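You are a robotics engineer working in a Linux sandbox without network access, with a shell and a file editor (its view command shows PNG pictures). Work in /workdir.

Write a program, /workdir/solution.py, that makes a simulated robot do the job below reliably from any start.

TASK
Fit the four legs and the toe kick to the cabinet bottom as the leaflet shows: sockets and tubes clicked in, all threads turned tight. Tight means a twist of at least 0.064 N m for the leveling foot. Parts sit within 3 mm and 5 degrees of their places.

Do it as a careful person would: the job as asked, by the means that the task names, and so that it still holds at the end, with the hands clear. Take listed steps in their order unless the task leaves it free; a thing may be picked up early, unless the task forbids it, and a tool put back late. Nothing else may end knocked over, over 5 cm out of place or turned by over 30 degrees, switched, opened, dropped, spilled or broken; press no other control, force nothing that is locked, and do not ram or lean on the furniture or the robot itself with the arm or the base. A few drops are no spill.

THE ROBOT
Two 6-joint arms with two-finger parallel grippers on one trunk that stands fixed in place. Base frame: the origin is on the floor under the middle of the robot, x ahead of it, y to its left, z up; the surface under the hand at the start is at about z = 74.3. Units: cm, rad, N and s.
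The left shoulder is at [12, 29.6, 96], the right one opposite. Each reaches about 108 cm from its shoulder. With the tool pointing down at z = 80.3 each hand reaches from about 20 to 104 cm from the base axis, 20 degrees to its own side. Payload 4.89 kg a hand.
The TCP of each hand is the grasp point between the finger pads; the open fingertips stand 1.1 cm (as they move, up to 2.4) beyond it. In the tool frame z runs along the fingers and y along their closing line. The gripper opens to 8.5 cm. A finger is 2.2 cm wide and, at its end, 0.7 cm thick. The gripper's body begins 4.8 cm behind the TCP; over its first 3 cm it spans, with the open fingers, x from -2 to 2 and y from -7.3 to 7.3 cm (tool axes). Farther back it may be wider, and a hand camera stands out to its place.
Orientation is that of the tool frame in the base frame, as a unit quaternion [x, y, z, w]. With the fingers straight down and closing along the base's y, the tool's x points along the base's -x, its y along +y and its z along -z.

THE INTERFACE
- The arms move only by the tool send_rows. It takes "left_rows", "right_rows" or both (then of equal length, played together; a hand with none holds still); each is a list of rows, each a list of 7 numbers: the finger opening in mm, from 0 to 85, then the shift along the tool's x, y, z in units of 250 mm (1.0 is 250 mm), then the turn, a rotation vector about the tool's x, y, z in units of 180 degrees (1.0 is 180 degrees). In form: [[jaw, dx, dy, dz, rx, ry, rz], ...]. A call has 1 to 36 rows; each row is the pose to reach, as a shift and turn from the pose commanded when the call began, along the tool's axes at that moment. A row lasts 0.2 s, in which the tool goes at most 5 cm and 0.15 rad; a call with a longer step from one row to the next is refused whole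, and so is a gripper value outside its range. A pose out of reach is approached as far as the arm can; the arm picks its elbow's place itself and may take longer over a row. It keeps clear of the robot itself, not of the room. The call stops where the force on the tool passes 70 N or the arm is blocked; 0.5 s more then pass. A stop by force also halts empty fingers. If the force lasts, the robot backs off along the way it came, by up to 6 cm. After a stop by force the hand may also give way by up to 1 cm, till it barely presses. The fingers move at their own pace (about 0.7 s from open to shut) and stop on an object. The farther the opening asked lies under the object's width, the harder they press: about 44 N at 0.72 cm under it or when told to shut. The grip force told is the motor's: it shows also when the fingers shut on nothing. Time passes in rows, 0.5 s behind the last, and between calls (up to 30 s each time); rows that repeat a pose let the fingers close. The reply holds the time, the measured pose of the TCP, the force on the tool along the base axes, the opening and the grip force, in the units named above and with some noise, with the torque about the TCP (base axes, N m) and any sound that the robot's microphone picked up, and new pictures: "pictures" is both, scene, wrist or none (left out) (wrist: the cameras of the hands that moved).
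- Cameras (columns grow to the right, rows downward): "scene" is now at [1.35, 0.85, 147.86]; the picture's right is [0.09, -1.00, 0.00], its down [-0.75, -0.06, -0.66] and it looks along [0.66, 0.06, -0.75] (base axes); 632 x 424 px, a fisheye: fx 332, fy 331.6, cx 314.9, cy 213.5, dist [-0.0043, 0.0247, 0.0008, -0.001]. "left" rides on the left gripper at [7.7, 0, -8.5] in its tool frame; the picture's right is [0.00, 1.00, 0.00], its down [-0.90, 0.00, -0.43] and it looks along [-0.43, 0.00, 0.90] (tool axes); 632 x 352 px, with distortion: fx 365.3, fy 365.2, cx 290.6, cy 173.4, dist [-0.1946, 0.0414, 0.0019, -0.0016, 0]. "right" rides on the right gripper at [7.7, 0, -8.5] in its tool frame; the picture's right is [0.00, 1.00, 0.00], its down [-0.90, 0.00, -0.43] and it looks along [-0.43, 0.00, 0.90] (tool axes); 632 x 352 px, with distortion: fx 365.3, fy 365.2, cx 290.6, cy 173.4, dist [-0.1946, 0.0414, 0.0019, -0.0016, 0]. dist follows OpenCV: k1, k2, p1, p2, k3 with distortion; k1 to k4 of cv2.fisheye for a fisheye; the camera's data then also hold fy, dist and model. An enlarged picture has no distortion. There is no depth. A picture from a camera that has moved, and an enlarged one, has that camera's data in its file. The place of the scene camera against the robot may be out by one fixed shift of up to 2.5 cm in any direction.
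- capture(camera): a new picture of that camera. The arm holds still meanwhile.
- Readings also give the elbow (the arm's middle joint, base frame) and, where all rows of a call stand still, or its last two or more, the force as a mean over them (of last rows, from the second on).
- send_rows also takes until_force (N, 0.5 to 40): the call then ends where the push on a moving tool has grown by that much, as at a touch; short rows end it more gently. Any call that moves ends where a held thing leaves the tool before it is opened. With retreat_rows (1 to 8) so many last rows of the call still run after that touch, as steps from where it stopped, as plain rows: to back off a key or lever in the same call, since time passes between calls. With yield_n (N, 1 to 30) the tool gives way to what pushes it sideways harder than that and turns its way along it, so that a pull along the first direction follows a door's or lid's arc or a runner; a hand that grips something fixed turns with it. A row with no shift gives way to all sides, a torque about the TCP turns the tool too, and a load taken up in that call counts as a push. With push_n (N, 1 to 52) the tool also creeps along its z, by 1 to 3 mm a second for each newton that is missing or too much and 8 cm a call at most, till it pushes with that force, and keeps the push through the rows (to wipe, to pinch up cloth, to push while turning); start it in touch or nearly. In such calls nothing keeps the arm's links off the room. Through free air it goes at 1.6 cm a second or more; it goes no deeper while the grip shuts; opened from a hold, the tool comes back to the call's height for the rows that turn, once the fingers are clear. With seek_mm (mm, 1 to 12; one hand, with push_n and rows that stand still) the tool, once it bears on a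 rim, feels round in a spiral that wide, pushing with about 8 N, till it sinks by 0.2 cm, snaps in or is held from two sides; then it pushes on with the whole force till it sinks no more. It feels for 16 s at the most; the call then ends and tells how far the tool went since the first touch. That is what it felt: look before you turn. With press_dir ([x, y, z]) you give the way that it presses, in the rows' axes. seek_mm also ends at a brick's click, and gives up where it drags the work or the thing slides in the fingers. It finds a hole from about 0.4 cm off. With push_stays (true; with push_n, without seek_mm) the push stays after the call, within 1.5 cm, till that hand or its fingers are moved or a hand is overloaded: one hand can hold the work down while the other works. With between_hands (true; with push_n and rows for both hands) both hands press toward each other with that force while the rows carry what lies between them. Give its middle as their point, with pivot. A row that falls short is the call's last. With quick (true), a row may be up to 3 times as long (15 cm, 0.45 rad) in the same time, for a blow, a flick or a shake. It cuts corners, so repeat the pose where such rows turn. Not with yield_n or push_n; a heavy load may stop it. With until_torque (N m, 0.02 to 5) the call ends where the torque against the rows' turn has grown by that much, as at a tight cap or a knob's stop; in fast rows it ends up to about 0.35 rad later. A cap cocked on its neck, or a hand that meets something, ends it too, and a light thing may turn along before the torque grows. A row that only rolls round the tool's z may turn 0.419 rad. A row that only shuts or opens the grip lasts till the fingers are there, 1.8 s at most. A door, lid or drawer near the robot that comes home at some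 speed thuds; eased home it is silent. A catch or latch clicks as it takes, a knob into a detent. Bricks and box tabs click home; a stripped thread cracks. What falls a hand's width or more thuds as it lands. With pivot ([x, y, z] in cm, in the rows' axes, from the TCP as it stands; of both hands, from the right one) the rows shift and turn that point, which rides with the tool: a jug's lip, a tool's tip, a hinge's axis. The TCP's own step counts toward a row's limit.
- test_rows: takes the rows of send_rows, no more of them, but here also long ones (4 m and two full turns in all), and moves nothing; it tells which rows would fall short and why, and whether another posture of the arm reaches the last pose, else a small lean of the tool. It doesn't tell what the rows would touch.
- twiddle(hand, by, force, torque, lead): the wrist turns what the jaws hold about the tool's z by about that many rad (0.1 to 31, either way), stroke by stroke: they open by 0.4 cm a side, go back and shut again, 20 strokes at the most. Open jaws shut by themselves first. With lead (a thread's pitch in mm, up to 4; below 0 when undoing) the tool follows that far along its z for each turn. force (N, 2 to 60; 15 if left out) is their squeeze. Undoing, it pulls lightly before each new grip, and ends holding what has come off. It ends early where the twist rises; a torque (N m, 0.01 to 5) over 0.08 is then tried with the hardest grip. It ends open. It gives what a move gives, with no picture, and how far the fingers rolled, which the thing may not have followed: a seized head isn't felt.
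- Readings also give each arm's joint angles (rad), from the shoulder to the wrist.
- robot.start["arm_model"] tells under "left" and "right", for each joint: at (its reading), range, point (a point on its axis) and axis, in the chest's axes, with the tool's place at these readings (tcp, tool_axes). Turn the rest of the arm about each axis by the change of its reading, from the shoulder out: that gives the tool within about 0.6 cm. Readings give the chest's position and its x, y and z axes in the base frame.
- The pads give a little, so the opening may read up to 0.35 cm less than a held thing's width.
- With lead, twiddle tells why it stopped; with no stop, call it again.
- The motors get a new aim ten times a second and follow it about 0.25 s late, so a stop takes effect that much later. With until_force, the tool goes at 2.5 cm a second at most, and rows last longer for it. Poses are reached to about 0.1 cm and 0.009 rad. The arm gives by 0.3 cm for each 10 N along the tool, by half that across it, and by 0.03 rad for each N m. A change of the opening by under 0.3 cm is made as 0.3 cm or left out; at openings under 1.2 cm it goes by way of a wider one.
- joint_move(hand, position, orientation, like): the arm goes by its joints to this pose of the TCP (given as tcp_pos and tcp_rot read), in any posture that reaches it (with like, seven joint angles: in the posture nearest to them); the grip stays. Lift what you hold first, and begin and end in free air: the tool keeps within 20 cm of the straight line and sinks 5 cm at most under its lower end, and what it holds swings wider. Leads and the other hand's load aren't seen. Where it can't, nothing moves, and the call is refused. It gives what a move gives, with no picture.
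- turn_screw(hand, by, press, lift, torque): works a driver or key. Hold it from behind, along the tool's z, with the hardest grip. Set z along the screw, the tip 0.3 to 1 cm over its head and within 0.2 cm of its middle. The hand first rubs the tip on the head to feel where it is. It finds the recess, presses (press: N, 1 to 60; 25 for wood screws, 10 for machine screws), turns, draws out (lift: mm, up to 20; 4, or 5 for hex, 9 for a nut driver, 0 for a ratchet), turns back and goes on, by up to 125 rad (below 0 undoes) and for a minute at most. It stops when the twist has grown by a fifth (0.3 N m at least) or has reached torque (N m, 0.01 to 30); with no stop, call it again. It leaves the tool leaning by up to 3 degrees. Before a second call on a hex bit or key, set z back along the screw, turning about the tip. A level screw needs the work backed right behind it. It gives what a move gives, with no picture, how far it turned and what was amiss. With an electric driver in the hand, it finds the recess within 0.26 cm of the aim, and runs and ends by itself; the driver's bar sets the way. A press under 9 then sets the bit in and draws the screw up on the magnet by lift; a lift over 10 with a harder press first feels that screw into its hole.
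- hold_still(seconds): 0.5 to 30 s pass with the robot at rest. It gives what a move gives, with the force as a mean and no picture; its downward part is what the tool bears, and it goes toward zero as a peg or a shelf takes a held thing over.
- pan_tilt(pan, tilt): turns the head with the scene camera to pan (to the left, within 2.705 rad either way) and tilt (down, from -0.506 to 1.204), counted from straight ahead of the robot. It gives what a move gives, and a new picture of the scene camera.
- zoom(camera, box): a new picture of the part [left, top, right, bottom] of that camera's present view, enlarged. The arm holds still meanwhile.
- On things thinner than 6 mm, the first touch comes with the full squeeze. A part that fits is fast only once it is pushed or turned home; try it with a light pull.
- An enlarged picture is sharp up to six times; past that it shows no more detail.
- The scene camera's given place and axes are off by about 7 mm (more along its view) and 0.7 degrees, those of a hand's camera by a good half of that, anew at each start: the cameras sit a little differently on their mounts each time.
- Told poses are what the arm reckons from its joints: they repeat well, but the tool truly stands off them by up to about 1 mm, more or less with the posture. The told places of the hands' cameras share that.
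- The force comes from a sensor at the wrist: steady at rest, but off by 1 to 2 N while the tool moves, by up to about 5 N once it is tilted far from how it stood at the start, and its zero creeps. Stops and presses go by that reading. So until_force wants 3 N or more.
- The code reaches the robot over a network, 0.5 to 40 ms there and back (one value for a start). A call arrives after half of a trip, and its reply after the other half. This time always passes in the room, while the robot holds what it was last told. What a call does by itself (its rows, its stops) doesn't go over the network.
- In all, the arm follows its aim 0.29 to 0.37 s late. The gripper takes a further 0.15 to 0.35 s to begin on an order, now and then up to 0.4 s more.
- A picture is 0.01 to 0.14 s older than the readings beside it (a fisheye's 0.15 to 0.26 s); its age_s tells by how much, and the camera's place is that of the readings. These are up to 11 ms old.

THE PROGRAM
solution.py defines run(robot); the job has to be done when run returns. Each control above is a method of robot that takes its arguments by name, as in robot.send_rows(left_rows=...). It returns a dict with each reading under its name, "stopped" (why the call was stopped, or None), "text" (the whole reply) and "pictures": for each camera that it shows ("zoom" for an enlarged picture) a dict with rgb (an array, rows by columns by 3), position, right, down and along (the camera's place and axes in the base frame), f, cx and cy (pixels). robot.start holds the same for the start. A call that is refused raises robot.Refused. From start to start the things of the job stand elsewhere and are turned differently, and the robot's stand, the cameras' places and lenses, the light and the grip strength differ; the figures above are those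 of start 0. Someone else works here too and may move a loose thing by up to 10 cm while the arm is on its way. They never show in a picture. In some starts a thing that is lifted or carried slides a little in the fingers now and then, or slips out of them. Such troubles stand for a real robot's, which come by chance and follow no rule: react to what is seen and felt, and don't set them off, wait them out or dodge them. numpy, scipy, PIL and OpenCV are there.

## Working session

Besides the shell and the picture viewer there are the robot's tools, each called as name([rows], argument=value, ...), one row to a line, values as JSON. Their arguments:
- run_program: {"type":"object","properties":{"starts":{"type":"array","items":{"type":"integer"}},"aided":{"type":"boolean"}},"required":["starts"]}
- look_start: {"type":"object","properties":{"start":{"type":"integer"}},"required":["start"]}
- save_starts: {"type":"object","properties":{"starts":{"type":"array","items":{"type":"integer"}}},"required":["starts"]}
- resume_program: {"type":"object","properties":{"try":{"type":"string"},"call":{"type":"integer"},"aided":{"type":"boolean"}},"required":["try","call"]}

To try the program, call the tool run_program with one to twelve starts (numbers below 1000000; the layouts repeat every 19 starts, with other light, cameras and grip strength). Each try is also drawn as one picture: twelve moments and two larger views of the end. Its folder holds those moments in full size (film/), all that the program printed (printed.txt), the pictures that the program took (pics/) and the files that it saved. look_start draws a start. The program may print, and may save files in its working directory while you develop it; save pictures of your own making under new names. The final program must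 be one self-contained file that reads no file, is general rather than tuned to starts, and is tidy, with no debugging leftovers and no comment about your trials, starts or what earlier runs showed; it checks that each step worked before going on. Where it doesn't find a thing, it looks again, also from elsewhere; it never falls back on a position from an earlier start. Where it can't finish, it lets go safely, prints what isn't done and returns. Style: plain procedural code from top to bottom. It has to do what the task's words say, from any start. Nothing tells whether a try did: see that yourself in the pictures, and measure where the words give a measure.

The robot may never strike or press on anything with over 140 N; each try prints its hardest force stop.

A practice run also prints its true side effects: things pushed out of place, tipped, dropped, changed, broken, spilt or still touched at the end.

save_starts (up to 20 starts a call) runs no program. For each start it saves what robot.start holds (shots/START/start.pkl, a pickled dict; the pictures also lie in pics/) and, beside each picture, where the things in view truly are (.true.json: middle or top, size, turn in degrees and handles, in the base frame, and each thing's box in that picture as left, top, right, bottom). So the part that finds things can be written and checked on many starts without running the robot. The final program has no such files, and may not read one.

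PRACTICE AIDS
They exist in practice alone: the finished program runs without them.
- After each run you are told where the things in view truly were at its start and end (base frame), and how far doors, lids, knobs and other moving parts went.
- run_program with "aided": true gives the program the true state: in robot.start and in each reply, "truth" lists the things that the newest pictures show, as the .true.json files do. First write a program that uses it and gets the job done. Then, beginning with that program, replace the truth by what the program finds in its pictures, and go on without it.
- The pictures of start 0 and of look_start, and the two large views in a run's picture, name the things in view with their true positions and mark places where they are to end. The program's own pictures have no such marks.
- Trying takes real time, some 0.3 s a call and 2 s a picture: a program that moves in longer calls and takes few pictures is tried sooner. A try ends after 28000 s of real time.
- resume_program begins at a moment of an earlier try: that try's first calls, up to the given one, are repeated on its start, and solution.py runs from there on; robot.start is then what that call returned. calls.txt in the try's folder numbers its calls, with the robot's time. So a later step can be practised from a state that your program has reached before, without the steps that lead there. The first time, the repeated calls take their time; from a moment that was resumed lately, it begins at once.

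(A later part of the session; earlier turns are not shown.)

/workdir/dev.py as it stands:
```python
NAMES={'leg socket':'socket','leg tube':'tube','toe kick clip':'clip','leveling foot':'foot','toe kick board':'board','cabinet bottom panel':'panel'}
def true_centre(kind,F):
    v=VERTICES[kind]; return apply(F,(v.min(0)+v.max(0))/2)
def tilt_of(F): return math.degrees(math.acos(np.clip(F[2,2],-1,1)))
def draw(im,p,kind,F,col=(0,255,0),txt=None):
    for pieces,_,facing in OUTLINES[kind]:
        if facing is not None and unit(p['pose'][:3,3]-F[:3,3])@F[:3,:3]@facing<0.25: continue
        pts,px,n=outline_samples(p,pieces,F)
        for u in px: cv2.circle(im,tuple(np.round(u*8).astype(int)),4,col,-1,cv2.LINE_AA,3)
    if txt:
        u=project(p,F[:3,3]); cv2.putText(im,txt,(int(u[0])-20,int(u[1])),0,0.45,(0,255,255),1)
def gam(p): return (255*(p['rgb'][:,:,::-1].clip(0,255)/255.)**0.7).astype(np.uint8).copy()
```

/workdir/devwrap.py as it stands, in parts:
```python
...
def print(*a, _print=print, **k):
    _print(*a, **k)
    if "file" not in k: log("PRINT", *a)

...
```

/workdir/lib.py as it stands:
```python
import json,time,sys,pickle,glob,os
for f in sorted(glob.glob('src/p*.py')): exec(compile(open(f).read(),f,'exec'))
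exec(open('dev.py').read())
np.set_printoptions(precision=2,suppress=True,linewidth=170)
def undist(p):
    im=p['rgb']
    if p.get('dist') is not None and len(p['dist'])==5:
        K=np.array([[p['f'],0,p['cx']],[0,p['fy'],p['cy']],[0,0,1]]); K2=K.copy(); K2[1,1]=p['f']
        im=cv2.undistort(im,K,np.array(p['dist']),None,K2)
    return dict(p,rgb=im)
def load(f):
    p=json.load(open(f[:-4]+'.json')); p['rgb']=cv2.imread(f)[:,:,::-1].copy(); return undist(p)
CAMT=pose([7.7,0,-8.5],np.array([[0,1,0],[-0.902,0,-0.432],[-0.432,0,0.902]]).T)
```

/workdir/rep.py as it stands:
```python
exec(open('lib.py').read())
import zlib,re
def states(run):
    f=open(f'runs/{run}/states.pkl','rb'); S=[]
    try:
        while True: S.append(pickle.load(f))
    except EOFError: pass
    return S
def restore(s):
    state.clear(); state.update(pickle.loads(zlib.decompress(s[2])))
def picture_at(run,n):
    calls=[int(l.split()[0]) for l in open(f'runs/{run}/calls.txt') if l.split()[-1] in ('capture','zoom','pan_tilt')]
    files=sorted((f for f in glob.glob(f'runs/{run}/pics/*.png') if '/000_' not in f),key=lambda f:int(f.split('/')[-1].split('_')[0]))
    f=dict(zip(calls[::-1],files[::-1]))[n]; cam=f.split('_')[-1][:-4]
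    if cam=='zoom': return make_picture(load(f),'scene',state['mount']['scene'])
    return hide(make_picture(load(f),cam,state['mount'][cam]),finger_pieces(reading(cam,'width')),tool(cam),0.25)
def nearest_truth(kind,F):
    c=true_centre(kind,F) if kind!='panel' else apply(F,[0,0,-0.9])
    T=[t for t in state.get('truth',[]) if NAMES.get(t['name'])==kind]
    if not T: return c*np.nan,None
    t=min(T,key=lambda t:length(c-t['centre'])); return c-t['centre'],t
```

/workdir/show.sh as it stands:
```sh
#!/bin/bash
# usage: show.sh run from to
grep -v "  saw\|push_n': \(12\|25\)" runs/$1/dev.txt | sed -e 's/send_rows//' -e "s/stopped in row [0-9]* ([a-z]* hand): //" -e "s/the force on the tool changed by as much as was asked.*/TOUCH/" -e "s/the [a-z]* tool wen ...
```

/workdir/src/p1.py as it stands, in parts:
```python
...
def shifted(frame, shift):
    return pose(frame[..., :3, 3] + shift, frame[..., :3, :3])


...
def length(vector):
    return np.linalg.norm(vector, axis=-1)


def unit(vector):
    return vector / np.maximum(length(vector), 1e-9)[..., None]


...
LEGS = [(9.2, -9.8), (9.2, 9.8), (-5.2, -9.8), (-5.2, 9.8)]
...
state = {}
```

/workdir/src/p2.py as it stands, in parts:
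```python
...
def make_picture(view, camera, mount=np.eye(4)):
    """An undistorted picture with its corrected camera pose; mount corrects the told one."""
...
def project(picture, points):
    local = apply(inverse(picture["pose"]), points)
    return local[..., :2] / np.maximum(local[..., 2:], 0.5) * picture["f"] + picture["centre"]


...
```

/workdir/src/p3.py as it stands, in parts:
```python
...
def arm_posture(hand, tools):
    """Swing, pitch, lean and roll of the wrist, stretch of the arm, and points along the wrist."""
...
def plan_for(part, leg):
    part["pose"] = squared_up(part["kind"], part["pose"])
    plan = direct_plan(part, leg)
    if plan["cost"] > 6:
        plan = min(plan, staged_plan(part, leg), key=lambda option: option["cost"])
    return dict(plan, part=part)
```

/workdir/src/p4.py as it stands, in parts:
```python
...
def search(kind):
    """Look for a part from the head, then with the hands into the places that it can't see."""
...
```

```bash
cd /workdir && ./show.sh 015_start1 351 400 | cut -c1-170; for k in 9 12; do echo "--- $k"; ./show.sh 015_start$k 0 400 | awk '/install clip/{p=1} /install foot/{p=0} p' | grep -v "plan\|picked\|survey" | cut -c1-170 | head -42; done
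```

```text
[351 t1100] felt height 10.93
[351 t1100] ======== board
[353 t1104] panel share 0.48 moved [ 0.03 0.03 -0.01] -0.0102 [71.75 10.89 75.18] err[ 0.15 -0.11 -0.02] tilt0/0 yaw-2.0/-92.0
[353 t1104] clip angle 0.014 [65.41 1.3 79.83] err[ 0.11 -0.1 -0.07] tilt0/0 yaw-1.2/-91.0
[355 t1107] panel share 0.49 moved [-0.01 0.03 -0. ] 0.0017 [71.75 10.92 75.17] err[ 0.15 -0.08 -0.03] tilt0/0 yaw-1.9/-92.0
[355 t1107] clip angle -0.015 [66.08 20.93 79.82] err[ 0.28 -0.07 -0.08] tilt0/0 yaw-2.8/-93.0
[359 t1118] r {'until_force': 7} [ 80.93 -21.42 83.27] F [0.0, 0.6, 0.0] T [-0.08, -0.01, 0.07] w 3.99 []
[360 t1120] picked [ 80.92 -21.42 83.27] w 1.2
[364 t1129] held board share 0.71 moved [-0.06 -0.21 -0.01] [ 0.1 0.5 -0. ] [58.73 11.03 86.02] err[-0.47 -0.17 -0.08] tilt1/0 yaw-1.3/-91.0
[368 t1135] r {'until_force': 6} [61.87 11.56 87.54] F [-0.3, 0.5, -1.8] T [0.02, -0.06, 0.06] w 1.2 ["TOUCH
[369 t1138] r {'until_force': 10} [61.88 11.52 89.89] F [-0.3, 0.9, -2.6] T [-0.13, -0.06, 0.04] w 1.2 []
[370 t1138] held board share 0.65 moved [-0.04 0.09 -0.01] [0.7 0.3 0. ] [61.89 11.34 86.07] err[-0.51 -0.16 -0.03] tilt1/1 yaw-1.8/-92.0
[374 t1146] r {'until_force': 6} [61.74 11.52 84.98] F [0.0, 1.0, -2.5] T [-0.15, 0.03, 0.1] w 1.2 []
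[375 t1147] r {'until_force': 6} [61.73 11.51 84.85] F [-0.4, 0.1, -2.0] T [-0.01, -0.06, 0.08] w 1.2 ["TOUCH
[376 t1147] panel share 0.33 moved [-0.08 -0.06 -0. ] 0.0001 [71.67 10.87 75.17] err[ 0.07 -0.13 -0.03] tilt0/0 yaw-1.9/-92.0
[376 t1147] board offset [-0.09 -0.66 0. ]
[377 t1150] r {'until_force': 8} [61.74 11.91 84.91] F [0.0, 0.4, -2.8] T [-0.04, -0.03, 0.07] w 1.2 ["TOUCH
[378 t1151] r {'until_force': 6} [61.74 11.91 84.86] F [-0.2, 0.1, -2.5] T [0.06, -0.07, 0.06] w 1.2 ["TOUCH
[378 t1151] let go at [-10.01 0.8 -0.03]
[383 t1159] panel share 0.58 moved [-0.01 0.01 0. ] -0.0014 [71.66 10.88 75.17] tilt0
[383 t1159] board offset [-0.1 0.42 -0. ]
[383 t1159] PRINT The legs and the toe kick are fitted.
[383 t1159] PRINT END calls 383 time 1159.3 cpu 43 fitted 14
--- 9
[189 t442] ======== install clip (-5.2, -9.8) cpu 28
[194 t454] r {'until_force': 7} [ 68.23 -34.2 76.39] F [0.0, 0.3, 1.1] T [-0.04, -0.02, 0.0] w 5.93 []
[198 t463] held clip share 1.00 moved [-0.08 0.13 0.07] [0.4 0.2 0.3] [71.05 4.27 94.92] err[0.05 0.07 0.12] tilt1/0 yaw0.2/-89.0
[198 t463] panel share 0.83 moved [ 0.09 0.03 -0.01] -0.0013 [81.62 16.66 75.25] err[0.02 0.06 0.05] tilt0/0 yaw0.2/-90.0
[200 t470] r {'until_force': 7} [76.49 6.72 86.2 ] F [-0.2, 0.0, 1.1] T [0.0, -0.04, 0.0] w 4.29 []
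[201 t471] r {'until_force': 7} [76.49 6.72 86.21] F [-0.6, -0.1, 1.2] T [0.02, -0.1, 0.0] w 4.29 []
[201 t471] entered: off goal [-0.03 -0.02 5.16]
[202 t474] r {'until_force': 7} [76.47 6.73 81.17] F [-0.6, -0.3, 1.1] T [0.0, -0.05, 0.02] w 4.29 ["TOUCH
[202 t474] let go at [-5.2 -9.84 2.72]
[204 t477] ======== install clip (-5.2, 9.8) cpu 28
[211 t495] l {'until_force': 7} [ 64.8 -23.97 76.35] F [-0.1, 0.2, 0.2] T [-0.01, 0.0, 0.0] w 5.93 []
[215 t504] held clip share 0.97 moved [-0.1 -0.02 0.19] [-1.7 1.8 0.6] [70.95 29.07 94.93] err[ 0.05 -0.03 0.23] tilt3/0 yaw0.6/-90.0
[215 t504] panel share 0.84 moved [ 0.01 -0.1 -0. ] -0.0015 [81.63 16.57 75.25] err[ 0.03 -0.03 0.05] tilt0/0 yaw0.1/-90.0
[219 t511] l {'until_force': 7} [76.51 26.38 87.93] F [-0.5, 0.7, -0.4] T [-0.1, -0.09, -0.01] w 4.29 ["TOUCH
[220 t519] l {'push_n': 10, 'seek_mm': 4} [76.29 26.29 81.39] F [-0.6, 0.3, 0.8] T [-0.07, -0.09, 0.01] w 4.25 ['went: [-0.22, -0.08, -6.46]', 'SANK']
[220 t519] entered: off goal [-0.19 -0.07 0.48]
[221 t520] l {'until_force': 7} [76.3 26.28 81.38] F [-0.6, 0.6, 1.2] T [-0.09, -0.09, 0.02] w 4.25 ["TOUCH
[222 t521] l {'until_force': 14} [76.3 26.28 81.38] F [-0.4, 0.3, 0.2] T [-0.04, -0.1, 0.01] w 4.25 ["TOUCH
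[222 t521] let go at [-5.39 9.72 3.07]
--- 12
[203 t439] ======== install clip (-5.2, -9.8) cpu 24
[209 t456] r {'until_force': 7} [ 74.74 -41.17 76.29] F [0.0, -0.1, -0.1] T [0.0, -0.02, -0.01] w 5.91 []
[213 t466] held clip share 1.00 moved [-0.05 0.06 0.1 ] [-0.7 0.9 -0.3] [71.19 -6.18 94.85] err[-0.01 0.02 0.05] tilt1/0 yaw-0.4/-91.0
[213 t466] panel share 0.69 moved [-0.04 0.18 -0. ] 0.0023 [81.56 1.11 75.2 ] err[0.06 0.11 0. ] tilt0/0 yaw0.2/-90.0
[215 t472] r {'until_force': 7} [76.38 -8.86 86.07] F [-0.3, -0.1, 0.1] T [-0.03, 0.03, -0.01] w 4.29 []
[216 t473] r {'until_force': 7} [76.38 -8.87 86.06] F [0.3, -0.5, 0.2] T [0.03, 0.09, -0.01] w 4.29 []
[216 t473] entered: off goal [-0.02 -0.08 5.11]
[217 t475] r {'until_force': 7} [76.37 -8.86 85.15] F [-0.4, -0.5, -0.2] T [0.05, 0.02, 0.01] w 4.22 ["TOUCH
[218 t476] r {'until_force': 14} [76.35 -8.87 85.08] F [-3.6, -0.8, 0.4] T [0.0, 0.02, -0.01] w 4.22 ["TOUCH
[218 t476] PRINT Trouble: the clip stuck on the tube
[219 t479] r {'until_force': 15} [76.41 -8.84 90.35] F [0.2, -0.2, -0.2] T [0.03, 0.02, -0.02] w 4.22 []
[223 t484] ======== install clip (-5.2, -9.8) cpu 30
[224 t484] held clip share 0.96 moved [-0.09 -0.07 0.04] [-2.8 2.8 -0.7] [ 41.54 -41.33 117.06] err[ 0.04 -0.03 0.16] tilt5/3 yaw-45.8/-137.0
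[228 t499] r {'until_force': 3.5} [83.43 0.93 78.48] F [0.3, -0.5, 0.9] T [0.08, 0.03, 0.0] w 4.22 ["TOUCH
[228 t499] let go at [1.96 0. 0.17]
[234 t510] r {'until_force': 7} [83.52 1.03 78.46] F [0.0, -1.0, 0.0] T [0.15, -0.03, 0.04] w 5.91 []
[237 t515] held clip share 0.94 moved [-0.15 -0.07 0.13] [-2. 2. 0.8] [69.91 -7.29 94.59] err[0.01 0.01 0.09] tilt3/0 yaw0.6/-90.0
[237 t515] panel share 0.69 moved [ 0.01 0.06 -0. ] 0.0008 [81.55 1.09 75.2 ] err[0.05 0.09 0. ] tilt0/0 yaw0.2/-90.0
[241 t522] r {'until_force': 7} [76.37 -8.77 87.91] F [-0.1, -0.6, -0.8] T [0.1, -0.06, 0.02] w 4.29 ["TOUCH
[242 t524] r {'push_n': 10, 'seek_mm': 4} [76.47 -8.83 87.3 ] F [0.0, -0.8, 1.2] T [0.03, -0.03, 0.02] w 4.22 ['went: [0.08, -0.01, -0.52]', 'SANK']
[245 t528] held clip share 1.00 moved [-0.19 -0.11 0.06] [-9.3 11. -5.5] [68.59 -5.65 94.7 ] err[-0.01 -0.05 0.1 ] tilt17/16 yaw-6.3/-95.0
[245 t528] panel share 0.76 moved [ 0.03 0. -0. ] 0.0011 [81.58 1.1 75.2 ] err[ 0.08 0.1 -0. ] tilt0/0 yaw0.2/-90.0
[249 t535] r {'until_force': 7} [76.16 -9. 87.77] F [0.1, -1.2, -0.7] T [0.17, -0.06, 0.08] w 4.19 ["TOUCH
[250 t544] r {'push_n': 10, 'seek_mm': 4} [75.93 -9.16 80.95] F [0.7, -1.2, 0.6] T [0.11, -0.09, 0.06] w 4.19 ['went: [-0.25, -0.15, -6.8]', 'SANK']
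[250 t544] entered: off goal [-0.29 -0.13 0.06]
[250 t544] let go at [-5.46 -9.95 2.66]
[252 t546] ======== install clip (-5.2, 9.8) cpu 31
[256 t553] PRINT Trouble: the clip lies where no hand can take it
[257 t556] r {'until_force': 15} [ 93.03 -28.29 97.07] F [-0.6, -0.6, -0.5] T [0.07, -0.14, -0.01] w 8.51 []
[261 t561] ======== install clip (-5.2, 9.8) cpu 39
[264 t576] PRINT Trouble: the clip lies where no hand can take it
[265 t578] r {'until_force': 15} [ 97.23 -22.88 87.54] F [0.1, -0.6, -0.4] T [0.09, -0.03, 0.0] w 8.51 []
[270 t586] ======== install clip (-5.2, 9.8) cpu 46
[273 t601] PRINT Trouble: the clip lies where no hand can take it
[274 t604] r {'until_force': 15} [ 97.23 -22.82 87.61] F [-0.1, -0.5, -0.7] T [0.09, -0.05, 0.01] w 8.51 []
[279 t612] ======== install clip (-5.2, 9.8) cpu 54
[282 t627] PRINT Trouble: the clip lies where no hand can take it
[283 t630] r {'until_force': 15} [ 97.29 -22.98 87.74] F [-0.4, -0.3, 0.1] T [0.05, -0.08, -0.01] w 8.51 []
[288 t638] ======== install clip (-5.2, 9.8) cpu 62
[291 t653] PRINT Trouble: the clip lies where no hand can take it
[292 t656] r {'until_force': 15} [ 97.3 -22.82 87.79] F [-0.3, -0.2, -0.3] T [0.02, -0.07, -0.01] w 8.51 []
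[297 t664] ======== install clip (-5.2, 9.8) cpu 69
```

```bash
cd /workdir && ./show.sh 015_start7 0 400 | awk '/install tube/{p=1} p' | grep -v "survey\|push_n\|panel share\|entered\|until_force': 15\|let go" | cut -c1-170 | head -48; echo; ./show.sh 015_start9 0 400 | grep -B7 -A3 "PRINT Trouble" | cut -c1-170
```

```text
[109 t224] ======== install tube (9.2, -9.8) cpu 22
[109 t224] plan ('tube', (9.2, -9.8)) left 1.1 [68.9 44.17 75.72] None grasp tilt 0.90
[111 t229] plan ('tube', (9.2, -9.8)) left 1.1 [68.85 44.2 75.71] left grasp tilt 0.90
[113 t238] l {'until_force': 7} [70.76 45.63 79.26] F [-0.6, 0.1, -1.4] T [-0.12, 0.02, 0.05] w 5.04 ['the left forearm leant on something, up to 81 N', 'hardest press of
[113 t238] PRINT Trouble: the fingers met something on the way to the tube
[115 t245] l {} [ 42.02 41.96 117.97] F [-0.3, 0.3, -0.2] T [-0.03, -0.04, 0.0] w 5.04 ['hardest press of base, trunk or arm so far: 80 N', 'stops so far: 1']
[118 t245] ======== install tube (9.2, -9.8) cpu 37
[118 t245] plan ('tube', (9.2, -9.8)) left 1.5 [85.48 30.5 75.72] None grasp tilt 1.05
[119 t262] l {} [76.97 32.4 90.51] F [-0.8, 0.2, 0.4] T [-0.04, -0.1, 0.0] w 8.51 ['hardest press of base, trunk or arm so far: 80 N', 'stops so far: 1']
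[120 t264] l {} [84.73 30.27 84.4 ] F [-1.1, 0.2, 0.3] T [-0.02, -0.14, -0.01] w 8.51 ['hardest press of base, trunk or arm so far: 80 N', 'stops so far: 1']
[121 t264] plan ('tube', (9.2, -9.8)) left 1.6 [85.46 30.44 75.7 ] left grasp tilt 1.05
[122 t268] l {} [83.69 29.88 80.13] F [-1.2, 0.1, 0.5] T [0.0, -0.12, 0.0] w 5.04 ['hardest press of base, trunk or arm so far: 80 N', 'stops so far: 1']
[123 t270] l {'until_force': 7} [83.7 29.87 76.64] F [-1.5, -0.4, 0.3] T [0.06, -0.16, 0.02] w 4.99 ['hardest press of base, trunk or arm so far: 80 N', 'stops so far: 1'
[124 t272] l {} [83.7 29.87 76.65] F [-1.4, -0.4, 0.5] T [0.04, -0.15, 0.01] w 3.41 ['hardest press of base, trunk or arm so far: 80 N', 'stops so far: 1']
[124 t272] picked [83.7 29.87 76.65] w 3.41
[125 t277] l {} [86.35 8.55 86.42] F [-0.8, -0.1, -0.9] T [0.04, -0.12, 0.02] w 3.41 ['hardest press of base, trunk or arm so far: 80 N', 'stops so far: 1']
[126 t280] l {} [87.85 -2.74 88.36] F [-0.4, -0.1, 0.0] T [0.06, -0.02, 0.02] w 3.41 ['hardest press of base, trunk or arm so far: 80 N', 'stops so far: 1']
[127 t280] held tube share 0.85 moved [ 0.06 -0.06 0.02] [-0.4 -0.5 -3.7] [87.31 -2.57 86.4 ] err[0.01 0.03 0.1 ] tilt44/43 yaw159.6/165.0
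[128 t284] l {} [89.86 -8.23 85.43] F [-1.0, 0.0, -0.4] T [0.0, -0.06, 0.11] w 3.41 ['hardest press of base, trunk or arm so far: 80 N', 'stops so far: 1']
[129 t288] l {'until_force': 7} [89.91 -8.25 83.27] F [-1.0, -0.3, 0.2] T [0.07, 0.0, 0.16] w 3.41 ['hardest press of base, trunk or arm so far: 80 N', 'stops so far: 1']
[133 t294] l {} [89.92 -8.29 83.12] F [-2.0, -0.4, 20.5] T [-0.16, -0.34, 0.16] w 3.37 ['hardest press of base, trunk or arm so far: 80 N', 'stops so far: 1']
[134 t295] l {} [89.93 -8.29 83.12] F [-2.2, -0.3, 9.7] T [-0.11, -0.38, 0.15] w 3.37 ['hardest press of base, trunk or arm so far: 80 N', 'stops so far: 1']
[135 t296] l {} [89.93 -8.29 83.13] F [-2.0, -0.3, 6.9] T [-0.06, -0.33, 0.14] w 3.37 ['hardest press of base, trunk or arm so far: 80 N', 'stops so far: 1']
[136 t298] l {} [89.92 -8.28 83.12] F [-1.5, -0.8, 0.3] T [0.07, -0.03, 0.2] w 5.04 ['hardest press of base, trunk or arm so far: 80 N', 'stops so far: 1']
[137 t299] l {} [90.06 -8.3 86.75] F [-2.1, -0.3, -0.2] T [-0.02, -0.15, 0.22] w 5.04 ['hardest press of base, trunk or arm so far: 80 N', 'stops so far: 1']
[137 t299] ======== install tube (9.2, 9.8) cpu 39
[137 t299] plan ('tube', (9.2, 9.8)) left 4.6 [84.64 22.86 75.72] None grasp tilt 1.05
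[138 t304] l {} [84.13 22.88 84.26] F [-0.6, 0.1, 0.2] T [0.0, -0.07, -0.01] w 8.51 ['hardest press of base, trunk or arm so far: 80 N', 'stops so far: 1']
[139 t304] plan ('tube', (9.2, 9.8)) left 4.6 [84.65 22.83 75.72] left grasp tilt 1.05
[140 t308] l {} [86.24 24.92 80.73] F [-0.6, -0.2, 0.0] T [0.04, -0.05, 0.05] w 5.04 ['hardest press of base, trunk or arm so far: 80 N', 'stops so far: 1']
[141 t310] l {'until_force': 7} [86.58 24.06 77.3 ] F [-0.3, 0.0, -0.3] T [-0.01, 0.02, 0.02] w 5.04 ['hardest press of base, trunk or arm so far: 80 N', 'stops so far: 1
[142 t312] l {} [86.58 24.06 77.31] F [0.1, -0.2, 0.0] T [0.01, 0.04, 0.01] w 3.37 ['hardest press of base, trunk or arm so far: 80 N', 'stops so far: 1']
[142 t312] picked [86.58 24.06 77.31] w 3.37
[143 t317] l {} [85.6 7.95 88.91] F [-1.4, 0.6, -0.3] T [-0.07, -0.19, 0.02] w 3.37 ['hardest press of base, trunk or arm so far: 80 N', 'stops so far: 1']
[144 t317] held tube share 0.75 moved [ 0.15 -0.09 0.09] [-0.5 -1. 2.4] [85. 8.33 86.34] err[-0. -0.07 0.14] tilt52/51 yaw177.0/174.0
[145 t320] l {} [89.23 11.6 85.79] F [-2.1, -0.7, -0.6] T [0.04, -0.14, 0.24] w 3.37 ['hardest press of base, trunk or arm so far: 80 N', 'stops so far: 1']
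[146 t321] l {} [89.33 11.5 85.77] F [-0.8, -1.1, 0.5] T [0.11, 0.07, 0.2] w 3.37 ['hardest press of base, trunk or arm so far: 80 N', 'stops so far: 1']
[147 t322] l {} [89.19 11.51 85.79] F [-1.5, -0.2, -0.9] T [-0.02, -0.13, 0.15] w 3.37 ['hardest press of base, trunk or arm so far: 80 N', 'stops so far: 1']
[148 t325] l {'until_force': 7} [89.17 11.51 84.91] F [-2.2, 0.1, -1.3] T [-0.06, -0.13, 0.12] w 3.37 ['hardest press of base, trunk or arm so far: 80 N', 'stops so far: 
[153 t334] l {} [89.18 11.53 83.35] F [-0.6, 0.3, 19.3] T [-0.37, -0.51, 0.05] w 3.37 ['hardest press of base, trunk or arm so far: 80 N', 'stops so far: 1']
[154 t335] l {} [89.2 11.52 83.38] F [-1.3, 0.3, 8.8] T [-0.23, -0.48, 0.1] w 3.37 ['hardest press of base, trunk or arm so far: 80 N', 'stops so far: 1']
[155 t336] l {} [89.2 11.52 83.38] F [-1.6, 0.0, 5.1] T [-0.14, -0.41, 0.14] w 3.37 ['hardest press of base, trunk or arm so far: 80 N', 'stops so far: 1']
[156 t338] l {} [89.19 11.53 83.39] F [-1.1, 0.1, -0.2] T [-0.03, -0.07, 0.07] w 5.04 ['hardest press of base, trunk or arm so far: 80 N', 'stops so far: 1']
[157 t339] l {} [89.28 11.54 87.12] F [-1.7, 0.2, -0.1] T [-0.02, -0.1, 0.11] w 5.04 ['hardest press of base, trunk or arm so far: 80 N', 'stops so far: 1']
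[157 t339] ======== install tube (-5.2, -9.8) cpu 40
[157 t339] plan ('tube', (-5.2, -9.8)) left 1.1 [68.93 44.19 75.72] None grasp tilt 0.90
[158 t344] l {} [69.46 44.78 84.22] F [0.4, -0.1, 0.0] T [0.05, 0.07, 0.03] w 8.51 ['hardest press of base, trunk or arm so far: 80 N', 'stops so far: 1']
[159 t345] l {} [69.49 44.73 84.22] F [0.3, -0.7, 0.1] T [0.12, 0.06, 0.02] w 8.51 ['hardest press of base, trunk or arm so far: 80 N', 'stops so far: 1']

[283 t949] twiddle r {'hand': 'right', 'by': 25, 'torque': 0.11, 'lead': 4} [76.05 6.78 87.23] F [-0.6, -0.6, 1.8] T [0.08, -0.11, -0.01] w 7.41 ['fingers rolled: 2.251',
[286 t954] r {'until_force': 4} [76.06 7. 89.41] F [-0.7, -1.1, 2.4] T [0.12, -0.14, 0.0] w 2.65 ["TOUCH
[287 t955] felt height 10.88
[287 t955] ======== install foot (-5.2, 9.8) cpu 51
[287 t955] plan ('foot', (-5.2, 9.8)) left 5.0 STAGE [58.64 62.29 76.57] None grasp tilt 0.90
[291 t966] plan ('foot', (-5.2, 9.8)) left 4.6 STAGE [61.59 77.75 76.55] None grasp tilt 0.75
[294 t974] l {} [61.53 76.9 85.24] F [0.1, -5.6, 1.2] T [0.29, -0.06, -0.22] w 8.46 ['stops so far: 1, the hardest at 82 N', 'the force on the tool passed its limit at 82
[294 t974] PRINT Trouble: the left arm was stopped: the force on the tool passed its limit at 82 N (the readings are from after the stop); the commanded pose is now the m
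[295 t976] l {'until_force': 15} [61.57 76.58 88.19] F [0.0, -2.4, 1.7] T [0.16, -0.08, -0.09] w 8.5 ['stops so far: 1, the hardest at 82 N', "TOUCH
[296 t981] l {} [ 43.95 45.68 115.17] F [-0.3, 0.8, -0.8] T [-0.13, -0.06, -0.02] w 8.5 ['stops so far: 1, the hardest at 82 N']
[297 t983] l {} [ 42.04 42.18 118.21] F [-0.5, 0.8, -0.1] T [-0.11, -0.05, -0.02] w 8.5 ['stops so far: 1, the hardest at 82 N']
```

View /workdir/runs/015_start7/film.png

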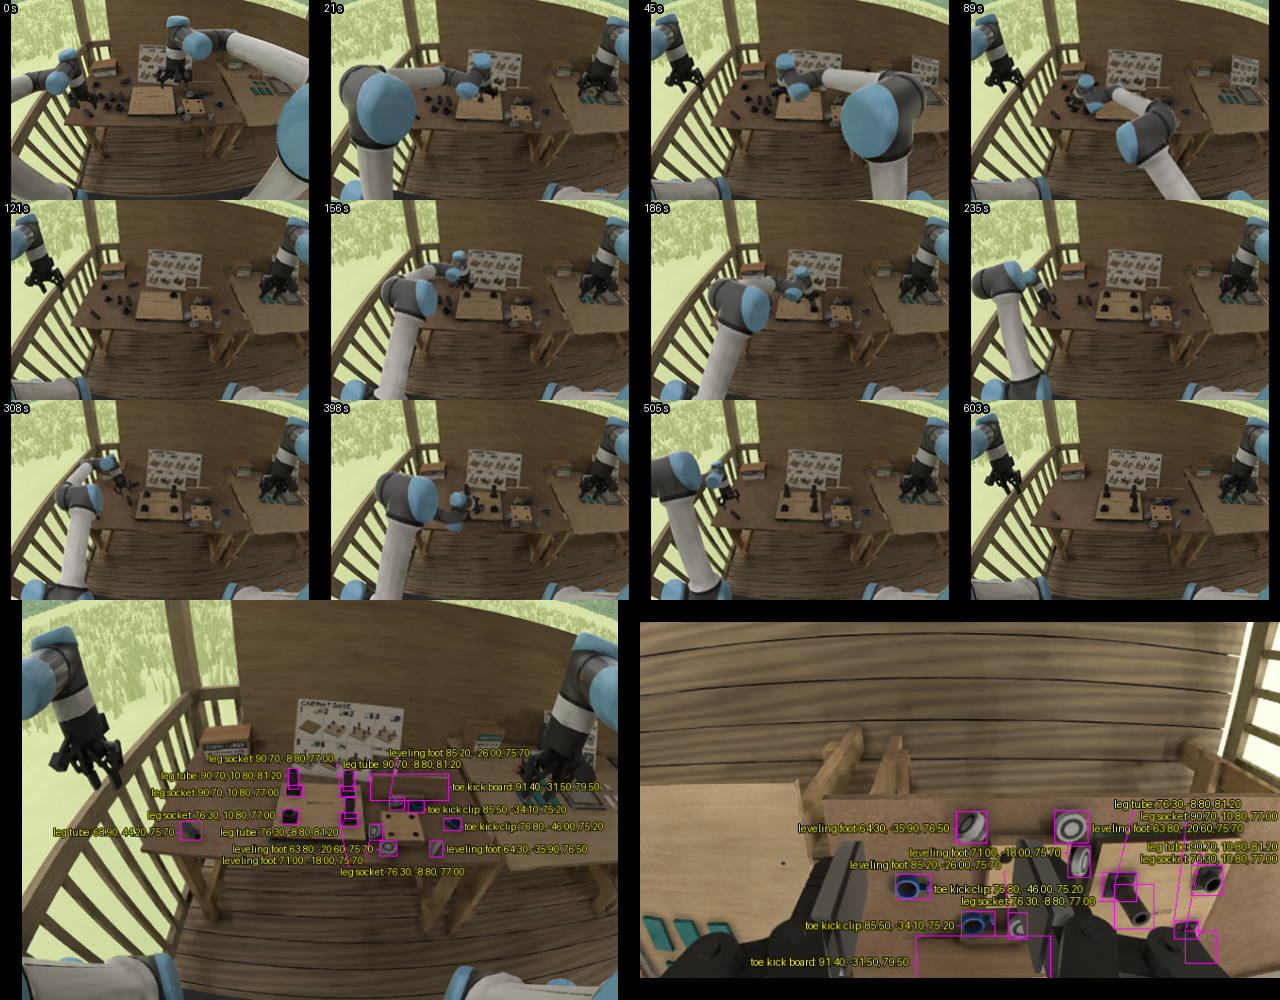

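```bash
cd /workdir && cat > t14.py <<'EOF'
exec(open('lib.py').read())
ims=[]
for k,n,P,sh in ((10,8,(81.5,-4),(1.9,-0.3,0.5)),(4,8,(76.5,16),(-1,0,2.2))):
    p=make_picture(load(f'runs/015_start{k}/pics/{n:03d}_zoom.png'),'scene'); p['pose']=shifted(p['pose'],-np.array(sh))
    im=cv2.resize(p['rgb'][:,:,::-1].clip(0,255).astype(np.uint8),None,fx=1.25,fy=1.25)
    def line(a,b,c):
        u=project(p,np.linspace(a,b,30)+[*P,0])*1.25
        cv2.polylines(im,[np.round(u).astype(np.int32)],False,c,1,cv2.LINE_AA)
    for y in (50,60): line([-25,y,74],[40,y,74],(0,255,0))
    for y in (70,80,90): line([-70,y,0],[50,y,0],(255,0,0))
    for z in (90,100): line([-70,75,z],[50,75,z],(0,0,255))
    for x in (-20,40): line([x,60,74],[x,-60,74],(0,255,255))
    ims.append(im)
cv2.imwrite('tmp/a.png',np.hstack(ims))
EOF
python3 t14.py
```

```text
(no output)
```

View /workdir/tmp/a.png

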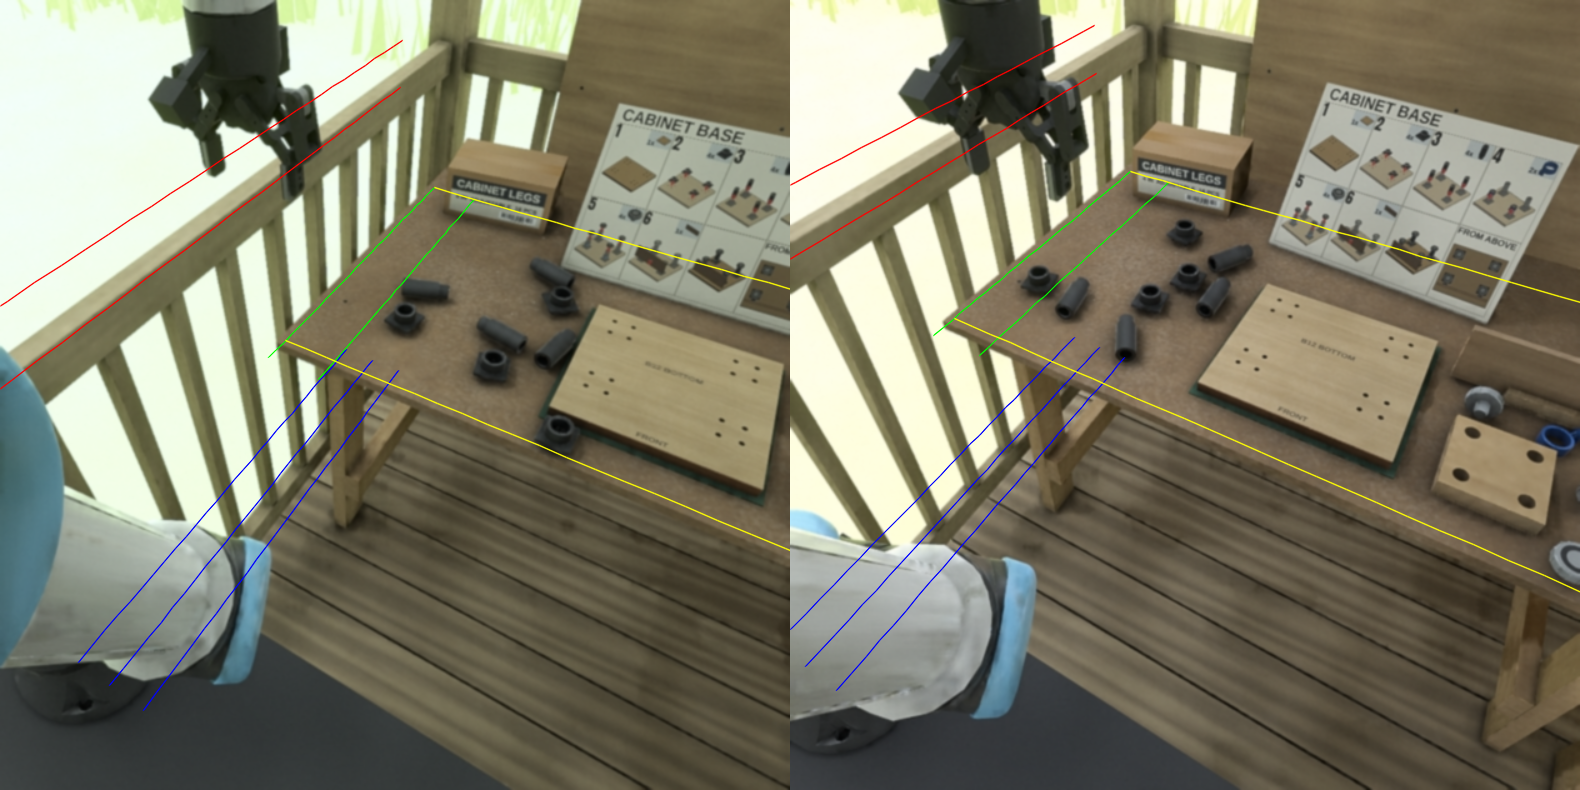

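```bash
cd /workdir && cat > t15.py <<'EOF'
exec(open('rep.py').read())
R=[]
for k,n,P,sh in ((10,8,(81.5,-4),(1.9,-0.3,0.5)),(4,8,(76.5,16),(-1,0,2.2))):
    p=make_picture(load(f'runs/015_start{k}/pics/{n:03d}_zoom.png'),'scene'); p['pose']=shifted(p['pose'],-np.array(sh)-[*P,0])
    g=p['rgb'].mean(2); rows=[]
    for col in (range(20,100,10) if k==10 else range(5,60,7)):
        c=g[:,col]; start=150 if k==10 else 110
        top=start+np.argmax(c[start:]<215)
        d=unit(p['pose'][:3,:3]@np.append(([col,top]-p['centre'])/p['f'],1)); rows.append(d[2]/d[1])
    print(k,p['pose'][:3,3],np.round(rows,3)); R.append((p['pose'][1:3,3],np.median(rows)))
(a,m),(b,n)=R
y=(b[1]-a[1]+m*a[0]-n*b[0])/(m-n); print('outer top edge y',y,'z',a[1]+m*(y-a[0]))
for run,call in (('015_start7',113),('015_start9',294)):
    L=[l for l in open(f'runs/{run}/calls.txt')][call-1:call+1]; print([l[:100] for l in L])
S=states('015_start7'); s=[s for s in S if s[0]<=113][-1]; restore(s)
part=min(state['loose'],key=lambda p:length(p['pose'][:2,3]-[68.9,44.2])); plan=plan_for(part,LEGS[0])
G=shifted(part['pose']@plan['grasp'],0*Z); G[:3,3]=[70.76,45.63,79.26]; print(arm_posture('left',G)[2]-[81.5,1,0], arm_posture('left',G)[:2])
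EOF
python3 t15.py; python3 - <<'EOF'
import pickle
s=pickle.load(open('/workdir/shots/0/start.pkl','rb')); 
import numpy as np
m=s['arm_model']['left']
print(m if not isinstance(m,dict) else {k:v for k,v in m.items()})
EOF
```

```text
10 [-83.13   9.5  147.79] [-0.82 -0.82 -0.82 -0.82 -0.82 -0.82 -0.82 -0.82]
4 [-75.17 -10.8  146.14] [-0.6 -0.6 -0.6 -0.6 -0.6 -0.6 -0.6 -0.6]
outer top edge y 71.29283198802283 z 96.92184538707889
['113 237.9 s send_rows\n', '114 240.3 s send_rows\n']
['294 974.0 s send_rows\n', '295 976.3 s send_rows\n']
[[ -1.58  56.58  98.21]
 [ -5.4   55.02 101.03]
 [ -9.22  53.47 103.86]
 [-11.85  59.96 103.86]
 [-14.11  65.52 103.86]] (array([ 0.39, -0.6 , -0.32,  0.43]), np.float64(66.56493084334863))
{'at': [-0.4475, 0.02129, 0.0, 1.77343, 1.79437, 1.57097, -0.4475], 'range': [[-2.96706, 2.96706], [-1.65806, 1.95477], [0.0, 0.0], [0.03491, 2.86234], [-1.15192, 4.76475], [-2.96706, 2.96706], [-3.05433, 3.05433]], 'point': [[6.0, 42.0, 0.0], [11.97, 29.56, 0.0], [11.97, 29.56, 0.0], [7.12, 41.76, 42.49], [41.58, 58.3, 33.78], [47.07, 46.85, 33.78], [56.09, 51.18, 23.78]], 'axis': [[0.0, 0.0, -1.0], [-0.4327, 0.9015, 0.0], [0.0, 0.0, 0.0], [-0.4327, 0.9015, 0.0], [0.4327, -0.9015, 0.0], [0.9015, 0.4327, -0.0004], [0.0004, 0.0001, 1.0]], 'slides': [False, False, False, False, False, False, False], 'tcp': [56.08, 51.18, 9.57], 'tool_axes': [[-1.0, -0.0001, 0.0004], [-0.0001, 1.0, -0.0001], [-0.0004, -0.0001, -1.0]]}
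```

```bash
cd /workdir && cat > st.py <<'EOF'
import re,glob,sys,numpy as np,collections
D=collections.defaultdict(list); bad=[]
for f in [x for a in sys.argv[1:] for x in glob.glob(f'runs/{a}*/dev.txt')]:
    for l in open(f):
        m=re.search(r'^\[(\d+).*saw (\w+) (\w+) ([\d.]+) s([\d.]+) \[(.*?)\](?: err\[(.*?)\])? tilt(\d+)(?:/(\d+))?',l)
        if not m: continue
        e=np.linalg.norm(np.array(m[7].split(),float)) if m[7] else -1
        cam='scene' if m[2]=='scene' else 'hand'
        if e>2.5 or (e<0 and cam=='hand'): bad.append((f[5:-8],m[1],cam,m[3],m[4],np.array(m[6].split(),float).round().astype(int).tolist(),m[8]))
        elif e>=0: D[cam,m[3]].append((float(m[4]),e,abs(int(m[8])-int(m[9]))))
for k,v in sorted(D.items()):
    v=np.array(v); print(k,len(v),'score',np.percentile(v[:,0],[0,5,50]).round(2),'err',np.percentile(v[:,1],[50,95,100]).round(2),'tilt err>12:',(v[:,2]>12).sum())
seen=set()
for b in bad:
    key=(b[0],b[3],b[5][0]//3,b[5][1]//3)
    if key not in seen: seen.add(key); print(*b)
EOF
python3 st.py 011 015; cat t12.py
```

```text
('hand', 'clip') 16 score [0.73 0.75 0.82] err [0.12 0.35 0.6 ] tilt err>12: 0
('hand', 'foot') 17 score [0.69 0.82 1.09] err [0.12 0.27 0.32] tilt err>12: 0
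('hand', 'socket') 24 score [0.82 0.88 0.94] err [0.12 0.37 0.67] tilt err>12: 0
('hand', 'tube') 36 score [0.58 0.61 0.83] err [0.08 0.78 1.02] tilt err>12: 0
('scene', 'clip') 33 score [0.54 0.81 0.88] err [0.16 0.23 0.89] tilt err>12: 1
('scene', 'foot') 138 score [0.58 0.63 1.07] err [0.1  0.31 1.4 ] tilt err>12: 3
('scene', 'socket') 30 score [0.83 0.86 0.93] err [0.13 0.29 0.33] tilt err>12: 0
('scene', 'tube') 49 score [0.53 0.6  0.73] err [0.09 0.34 0.47] tilt err>12: 0
011_start0 35 scene foot 0.52 [84, 62, 77] 90
015_start12 34 scene foot 0.52 [82, 62, 76] 90
015_start7 35 scene foot 0.52 [107, -31, 77] 90
015_start7 35 scene foot 0.55 [112, -30, 77] 90
015_start7 76 hand foot 0.52 [107, 61, 77] 90
015_start7 118 scene foot 0.51 [107, -30, 77] 90
015_start7 118 scene foot 0.55 [117, -31, 77] 90
015_start9 35 scene foot 0.57 [112, -15, 77] 90
015_start1 35 scene foot 0.53 [97, 71, 76] 90
exec(open('rep.py').read())
run='011_start0'; lines=open(f'runs/{run}/dev.txt').read().split('\n')
for s in states(run):
    if s[1]!='held': continue
    restore(s); p=picture_at(run,s[0]); h=state['held']
    l=[l for l in lines if l.startswith(f'[{s[0]} ') and ' held ' in l][0]
    m=re.search(r'\[([^\[\]]*)\] err\[([^\]]*)\]',l); est,err=(np.array(g.split(),float) for g in m.groups())
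    t0=time.time(); p2=measure_held(p); F=tool(h['hand'])@h['pose']; e=true_centre(h['kind'],F)-(est-err)
    out='%d %s old %s new %s tool %s sh %.2f'%(s[0],h['kind'],err,e,tool(h['hand'])[:3,:3].T@(e-[0.1,0.05,0.03]),share_on_edges(OUTLINES[h['kind']],F,p))
    l=[l for l in lines if l.startswith(f'[{s[0]} ') and ' panel share' in l]
    if l:
        m=re.search(r'\[([^\[\]]*)\] err\[([^\]]*)\]',l[0]); est,err=(np.array(g.split(),float) for g in m.groups())
        measure_panel(p2,(0,0)); out+=' | panel %s %s sh %.2f'%(err[:2],(state['panel'][:3,3]-(est-err))[:2],share_on_edges(assembly_outlines(),state['panel'],p2))
    print(out)
```

```bash
cd /workdir && cat > st2.py <<'EOF'
import re,glob,sys,numpy as np,collections
np.set_printoptions(precision=2,suppress=True,linewidth=200)
D=collections.defaultdict(lambda:collections.defaultdict(list))
vec=lambda s:np.array(s.split(),float)
for f in [x for a in sys.argv[1:] for x in glob.glob(f'runs/{a}*/dev.txt')]:
    kind=None
    for l in open(f):
        m=re.search(r'======== (?:install )?(\w+)',l)
        if m: kind=m[1]; D[kind]['n'].append(1)
        m=re.search(r'held \w+ share ([\d.]+) moved \[(.*?)\] \[(.*?)\] \[.*?\] err\[(.*?)\] tilt(\d+)/(\d+)',l)
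        if m: D[kind]['share'].append(float(m[1])); D[kind]['moved'].append(vec(m[2])); D[kind]['turn'].append(vec(m[3])); D[kind]['err'].append(vec(m[4])); D[kind]['dt'].append(int(m[5])-int(m[6]))
        m=re.search(r'off goal \[(.*?)\]',l)
        if m: D[kind]['off'].append(np.hypot(*vec(m[1])[:2]))
        if 'seek_mm' in l: D[kind]['seek'].append(1)
        m=re.search(r"push_n': (\d+).*snap",l)
        if m: D[kind]['snap'].append(int(m[1]))
        m=re.search(r'felt height ([\d.]+)',l)
        if m: D[kind]['felt'].append(float(m[1]))
for k,d in D.items():
    if not d['share']: continue
    rms=lambda x:np.sqrt(np.mean(np.square(x),0))
    print(k,'n',len(d['n']),'seeks',len(d['seek']),'share min %.2f'%min(d['share']),'moved',np.mean(d['moved'],0),rms(d['moved']),'turn',rms(d['turn']),'err',np.mean(d['err'],0),np.std(d['err'],0),'dtilt %.1f'%rms(d['dt']),'off',np.percentile(d['off'] or [0],[50,90,100]),dict(collections.Counter(d['snap'])),(min(d['felt']),max(d['felt'])) if d['felt'] else '')
EOF
python3 st2.py 011 015; grep -h "saw \(left\|right\) tube" runs/01[15]*/dev.txt | awk '{print}' | python3 -c "
import sys,re,numpy as np
for l in sys.stdin:
    m=re.search(r'err\[(.*?)\]',l)
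    if m and np.linalg.norm(np.array(m[1].split(),float))>0.45: print(l.strip())"; grep -l "saw left tube" runs/01[15]*/dev.txt
```

```text
socket n 20 seeks 5 share min 0.77 moved [0.02 0.01 0.04] [0.07 0.07 0.09] turn [1.18 1.47 0.55] err [ 0.06 -0.    0.01] [0.1  0.07 0.11] dtilt 1.8 off [0.05 0.24 0.39] {38: 8, 25: 11, 51: 1} 
tube n 27 seeks 8 share min 0.72 moved [ 0.14 -0.03 -0.07] [0.25 0.06 0.19] turn [0.37 1.44 3.65] err [ 0.09 -0.02 -0.  ] [0.11 0.06 0.14] dtilt 1.3 off [0.06 0.45 0.55] {38: 13, 25: 6} 
clip n 15 seeks 5 share min 0.85 moved [-0.07  0.    0.07] [0.12 0.09 0.17] turn [3.34 4.01 1.6 ] err [ 0.06 -0.02  0.08] [0.05 0.06 0.1 ] dtilt 2.0 off [0.07 0.35 0.6 ] {} 
foot n 13 seeks 3 share min 0.81 moved [-0.01  0.01 -0.01] [0.07 0.05 0.08] turn [0.14 0.41 1.96] err [ 0.06 -0.02 -0.02] [0.07 0.07 0.09] dtilt 0.5 off [0.04 0.09 0.1 ] {} (10.87, 10.95)
board n 2 seeks 0 share min 0.64 moved [-0.04 -0.05 -0.02] [0.05 0.13 0.02] turn [0.47 0.38 0.  ] err [-0.52 -0.12 -0.04] [0.05 0.06 0.03] dtilt 0.8 off [0. 0. 0.] {} 
[112 t267]   saw left tube 0.87 s1.00 [62.13 25.54 75.06] err[-0.07 -0.26 -0.64] tilt89/90 yaw-31.5/54.0
[131 t312]   saw left tube 0.83 s1.00 [87.27 52.12 74.97] err[-0.13 -0.28 -0.73] tilt88/90 yaw-27.2/60.0
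[152 t375]   saw left tube 0.84 s1.00 [89.13 37.72 75.11] err[ 0.03 -0.38 -0.59] tilt92/90 yaw-23.5/80.0
[169 t431]   saw left tube 0.83 s1.00 [85.44 28.9  74.91] err[ 0.64 -0.1  -0.79] tilt90/90 yaw-119.9/165.0
[179 t453]   saw left tube 0.87 s1.00 [64.63  0.83 77.14] err[ 0.33  0.23 -0.66] tilt90/90 yaw-57.6/121.0
[188 t408]   saw left tube 0.79 s1.00 [74.47  1.61 77.33] err[ 0.17  0.11 -0.47] tilt89/90 yaw137.4/120.0
runs/011_start0/dev.txt
runs/015_start1/dev.txt
runs/015_start12/dev.txt
runs/015_start7/dev.txt
runs/015_start9/dev.txt
```

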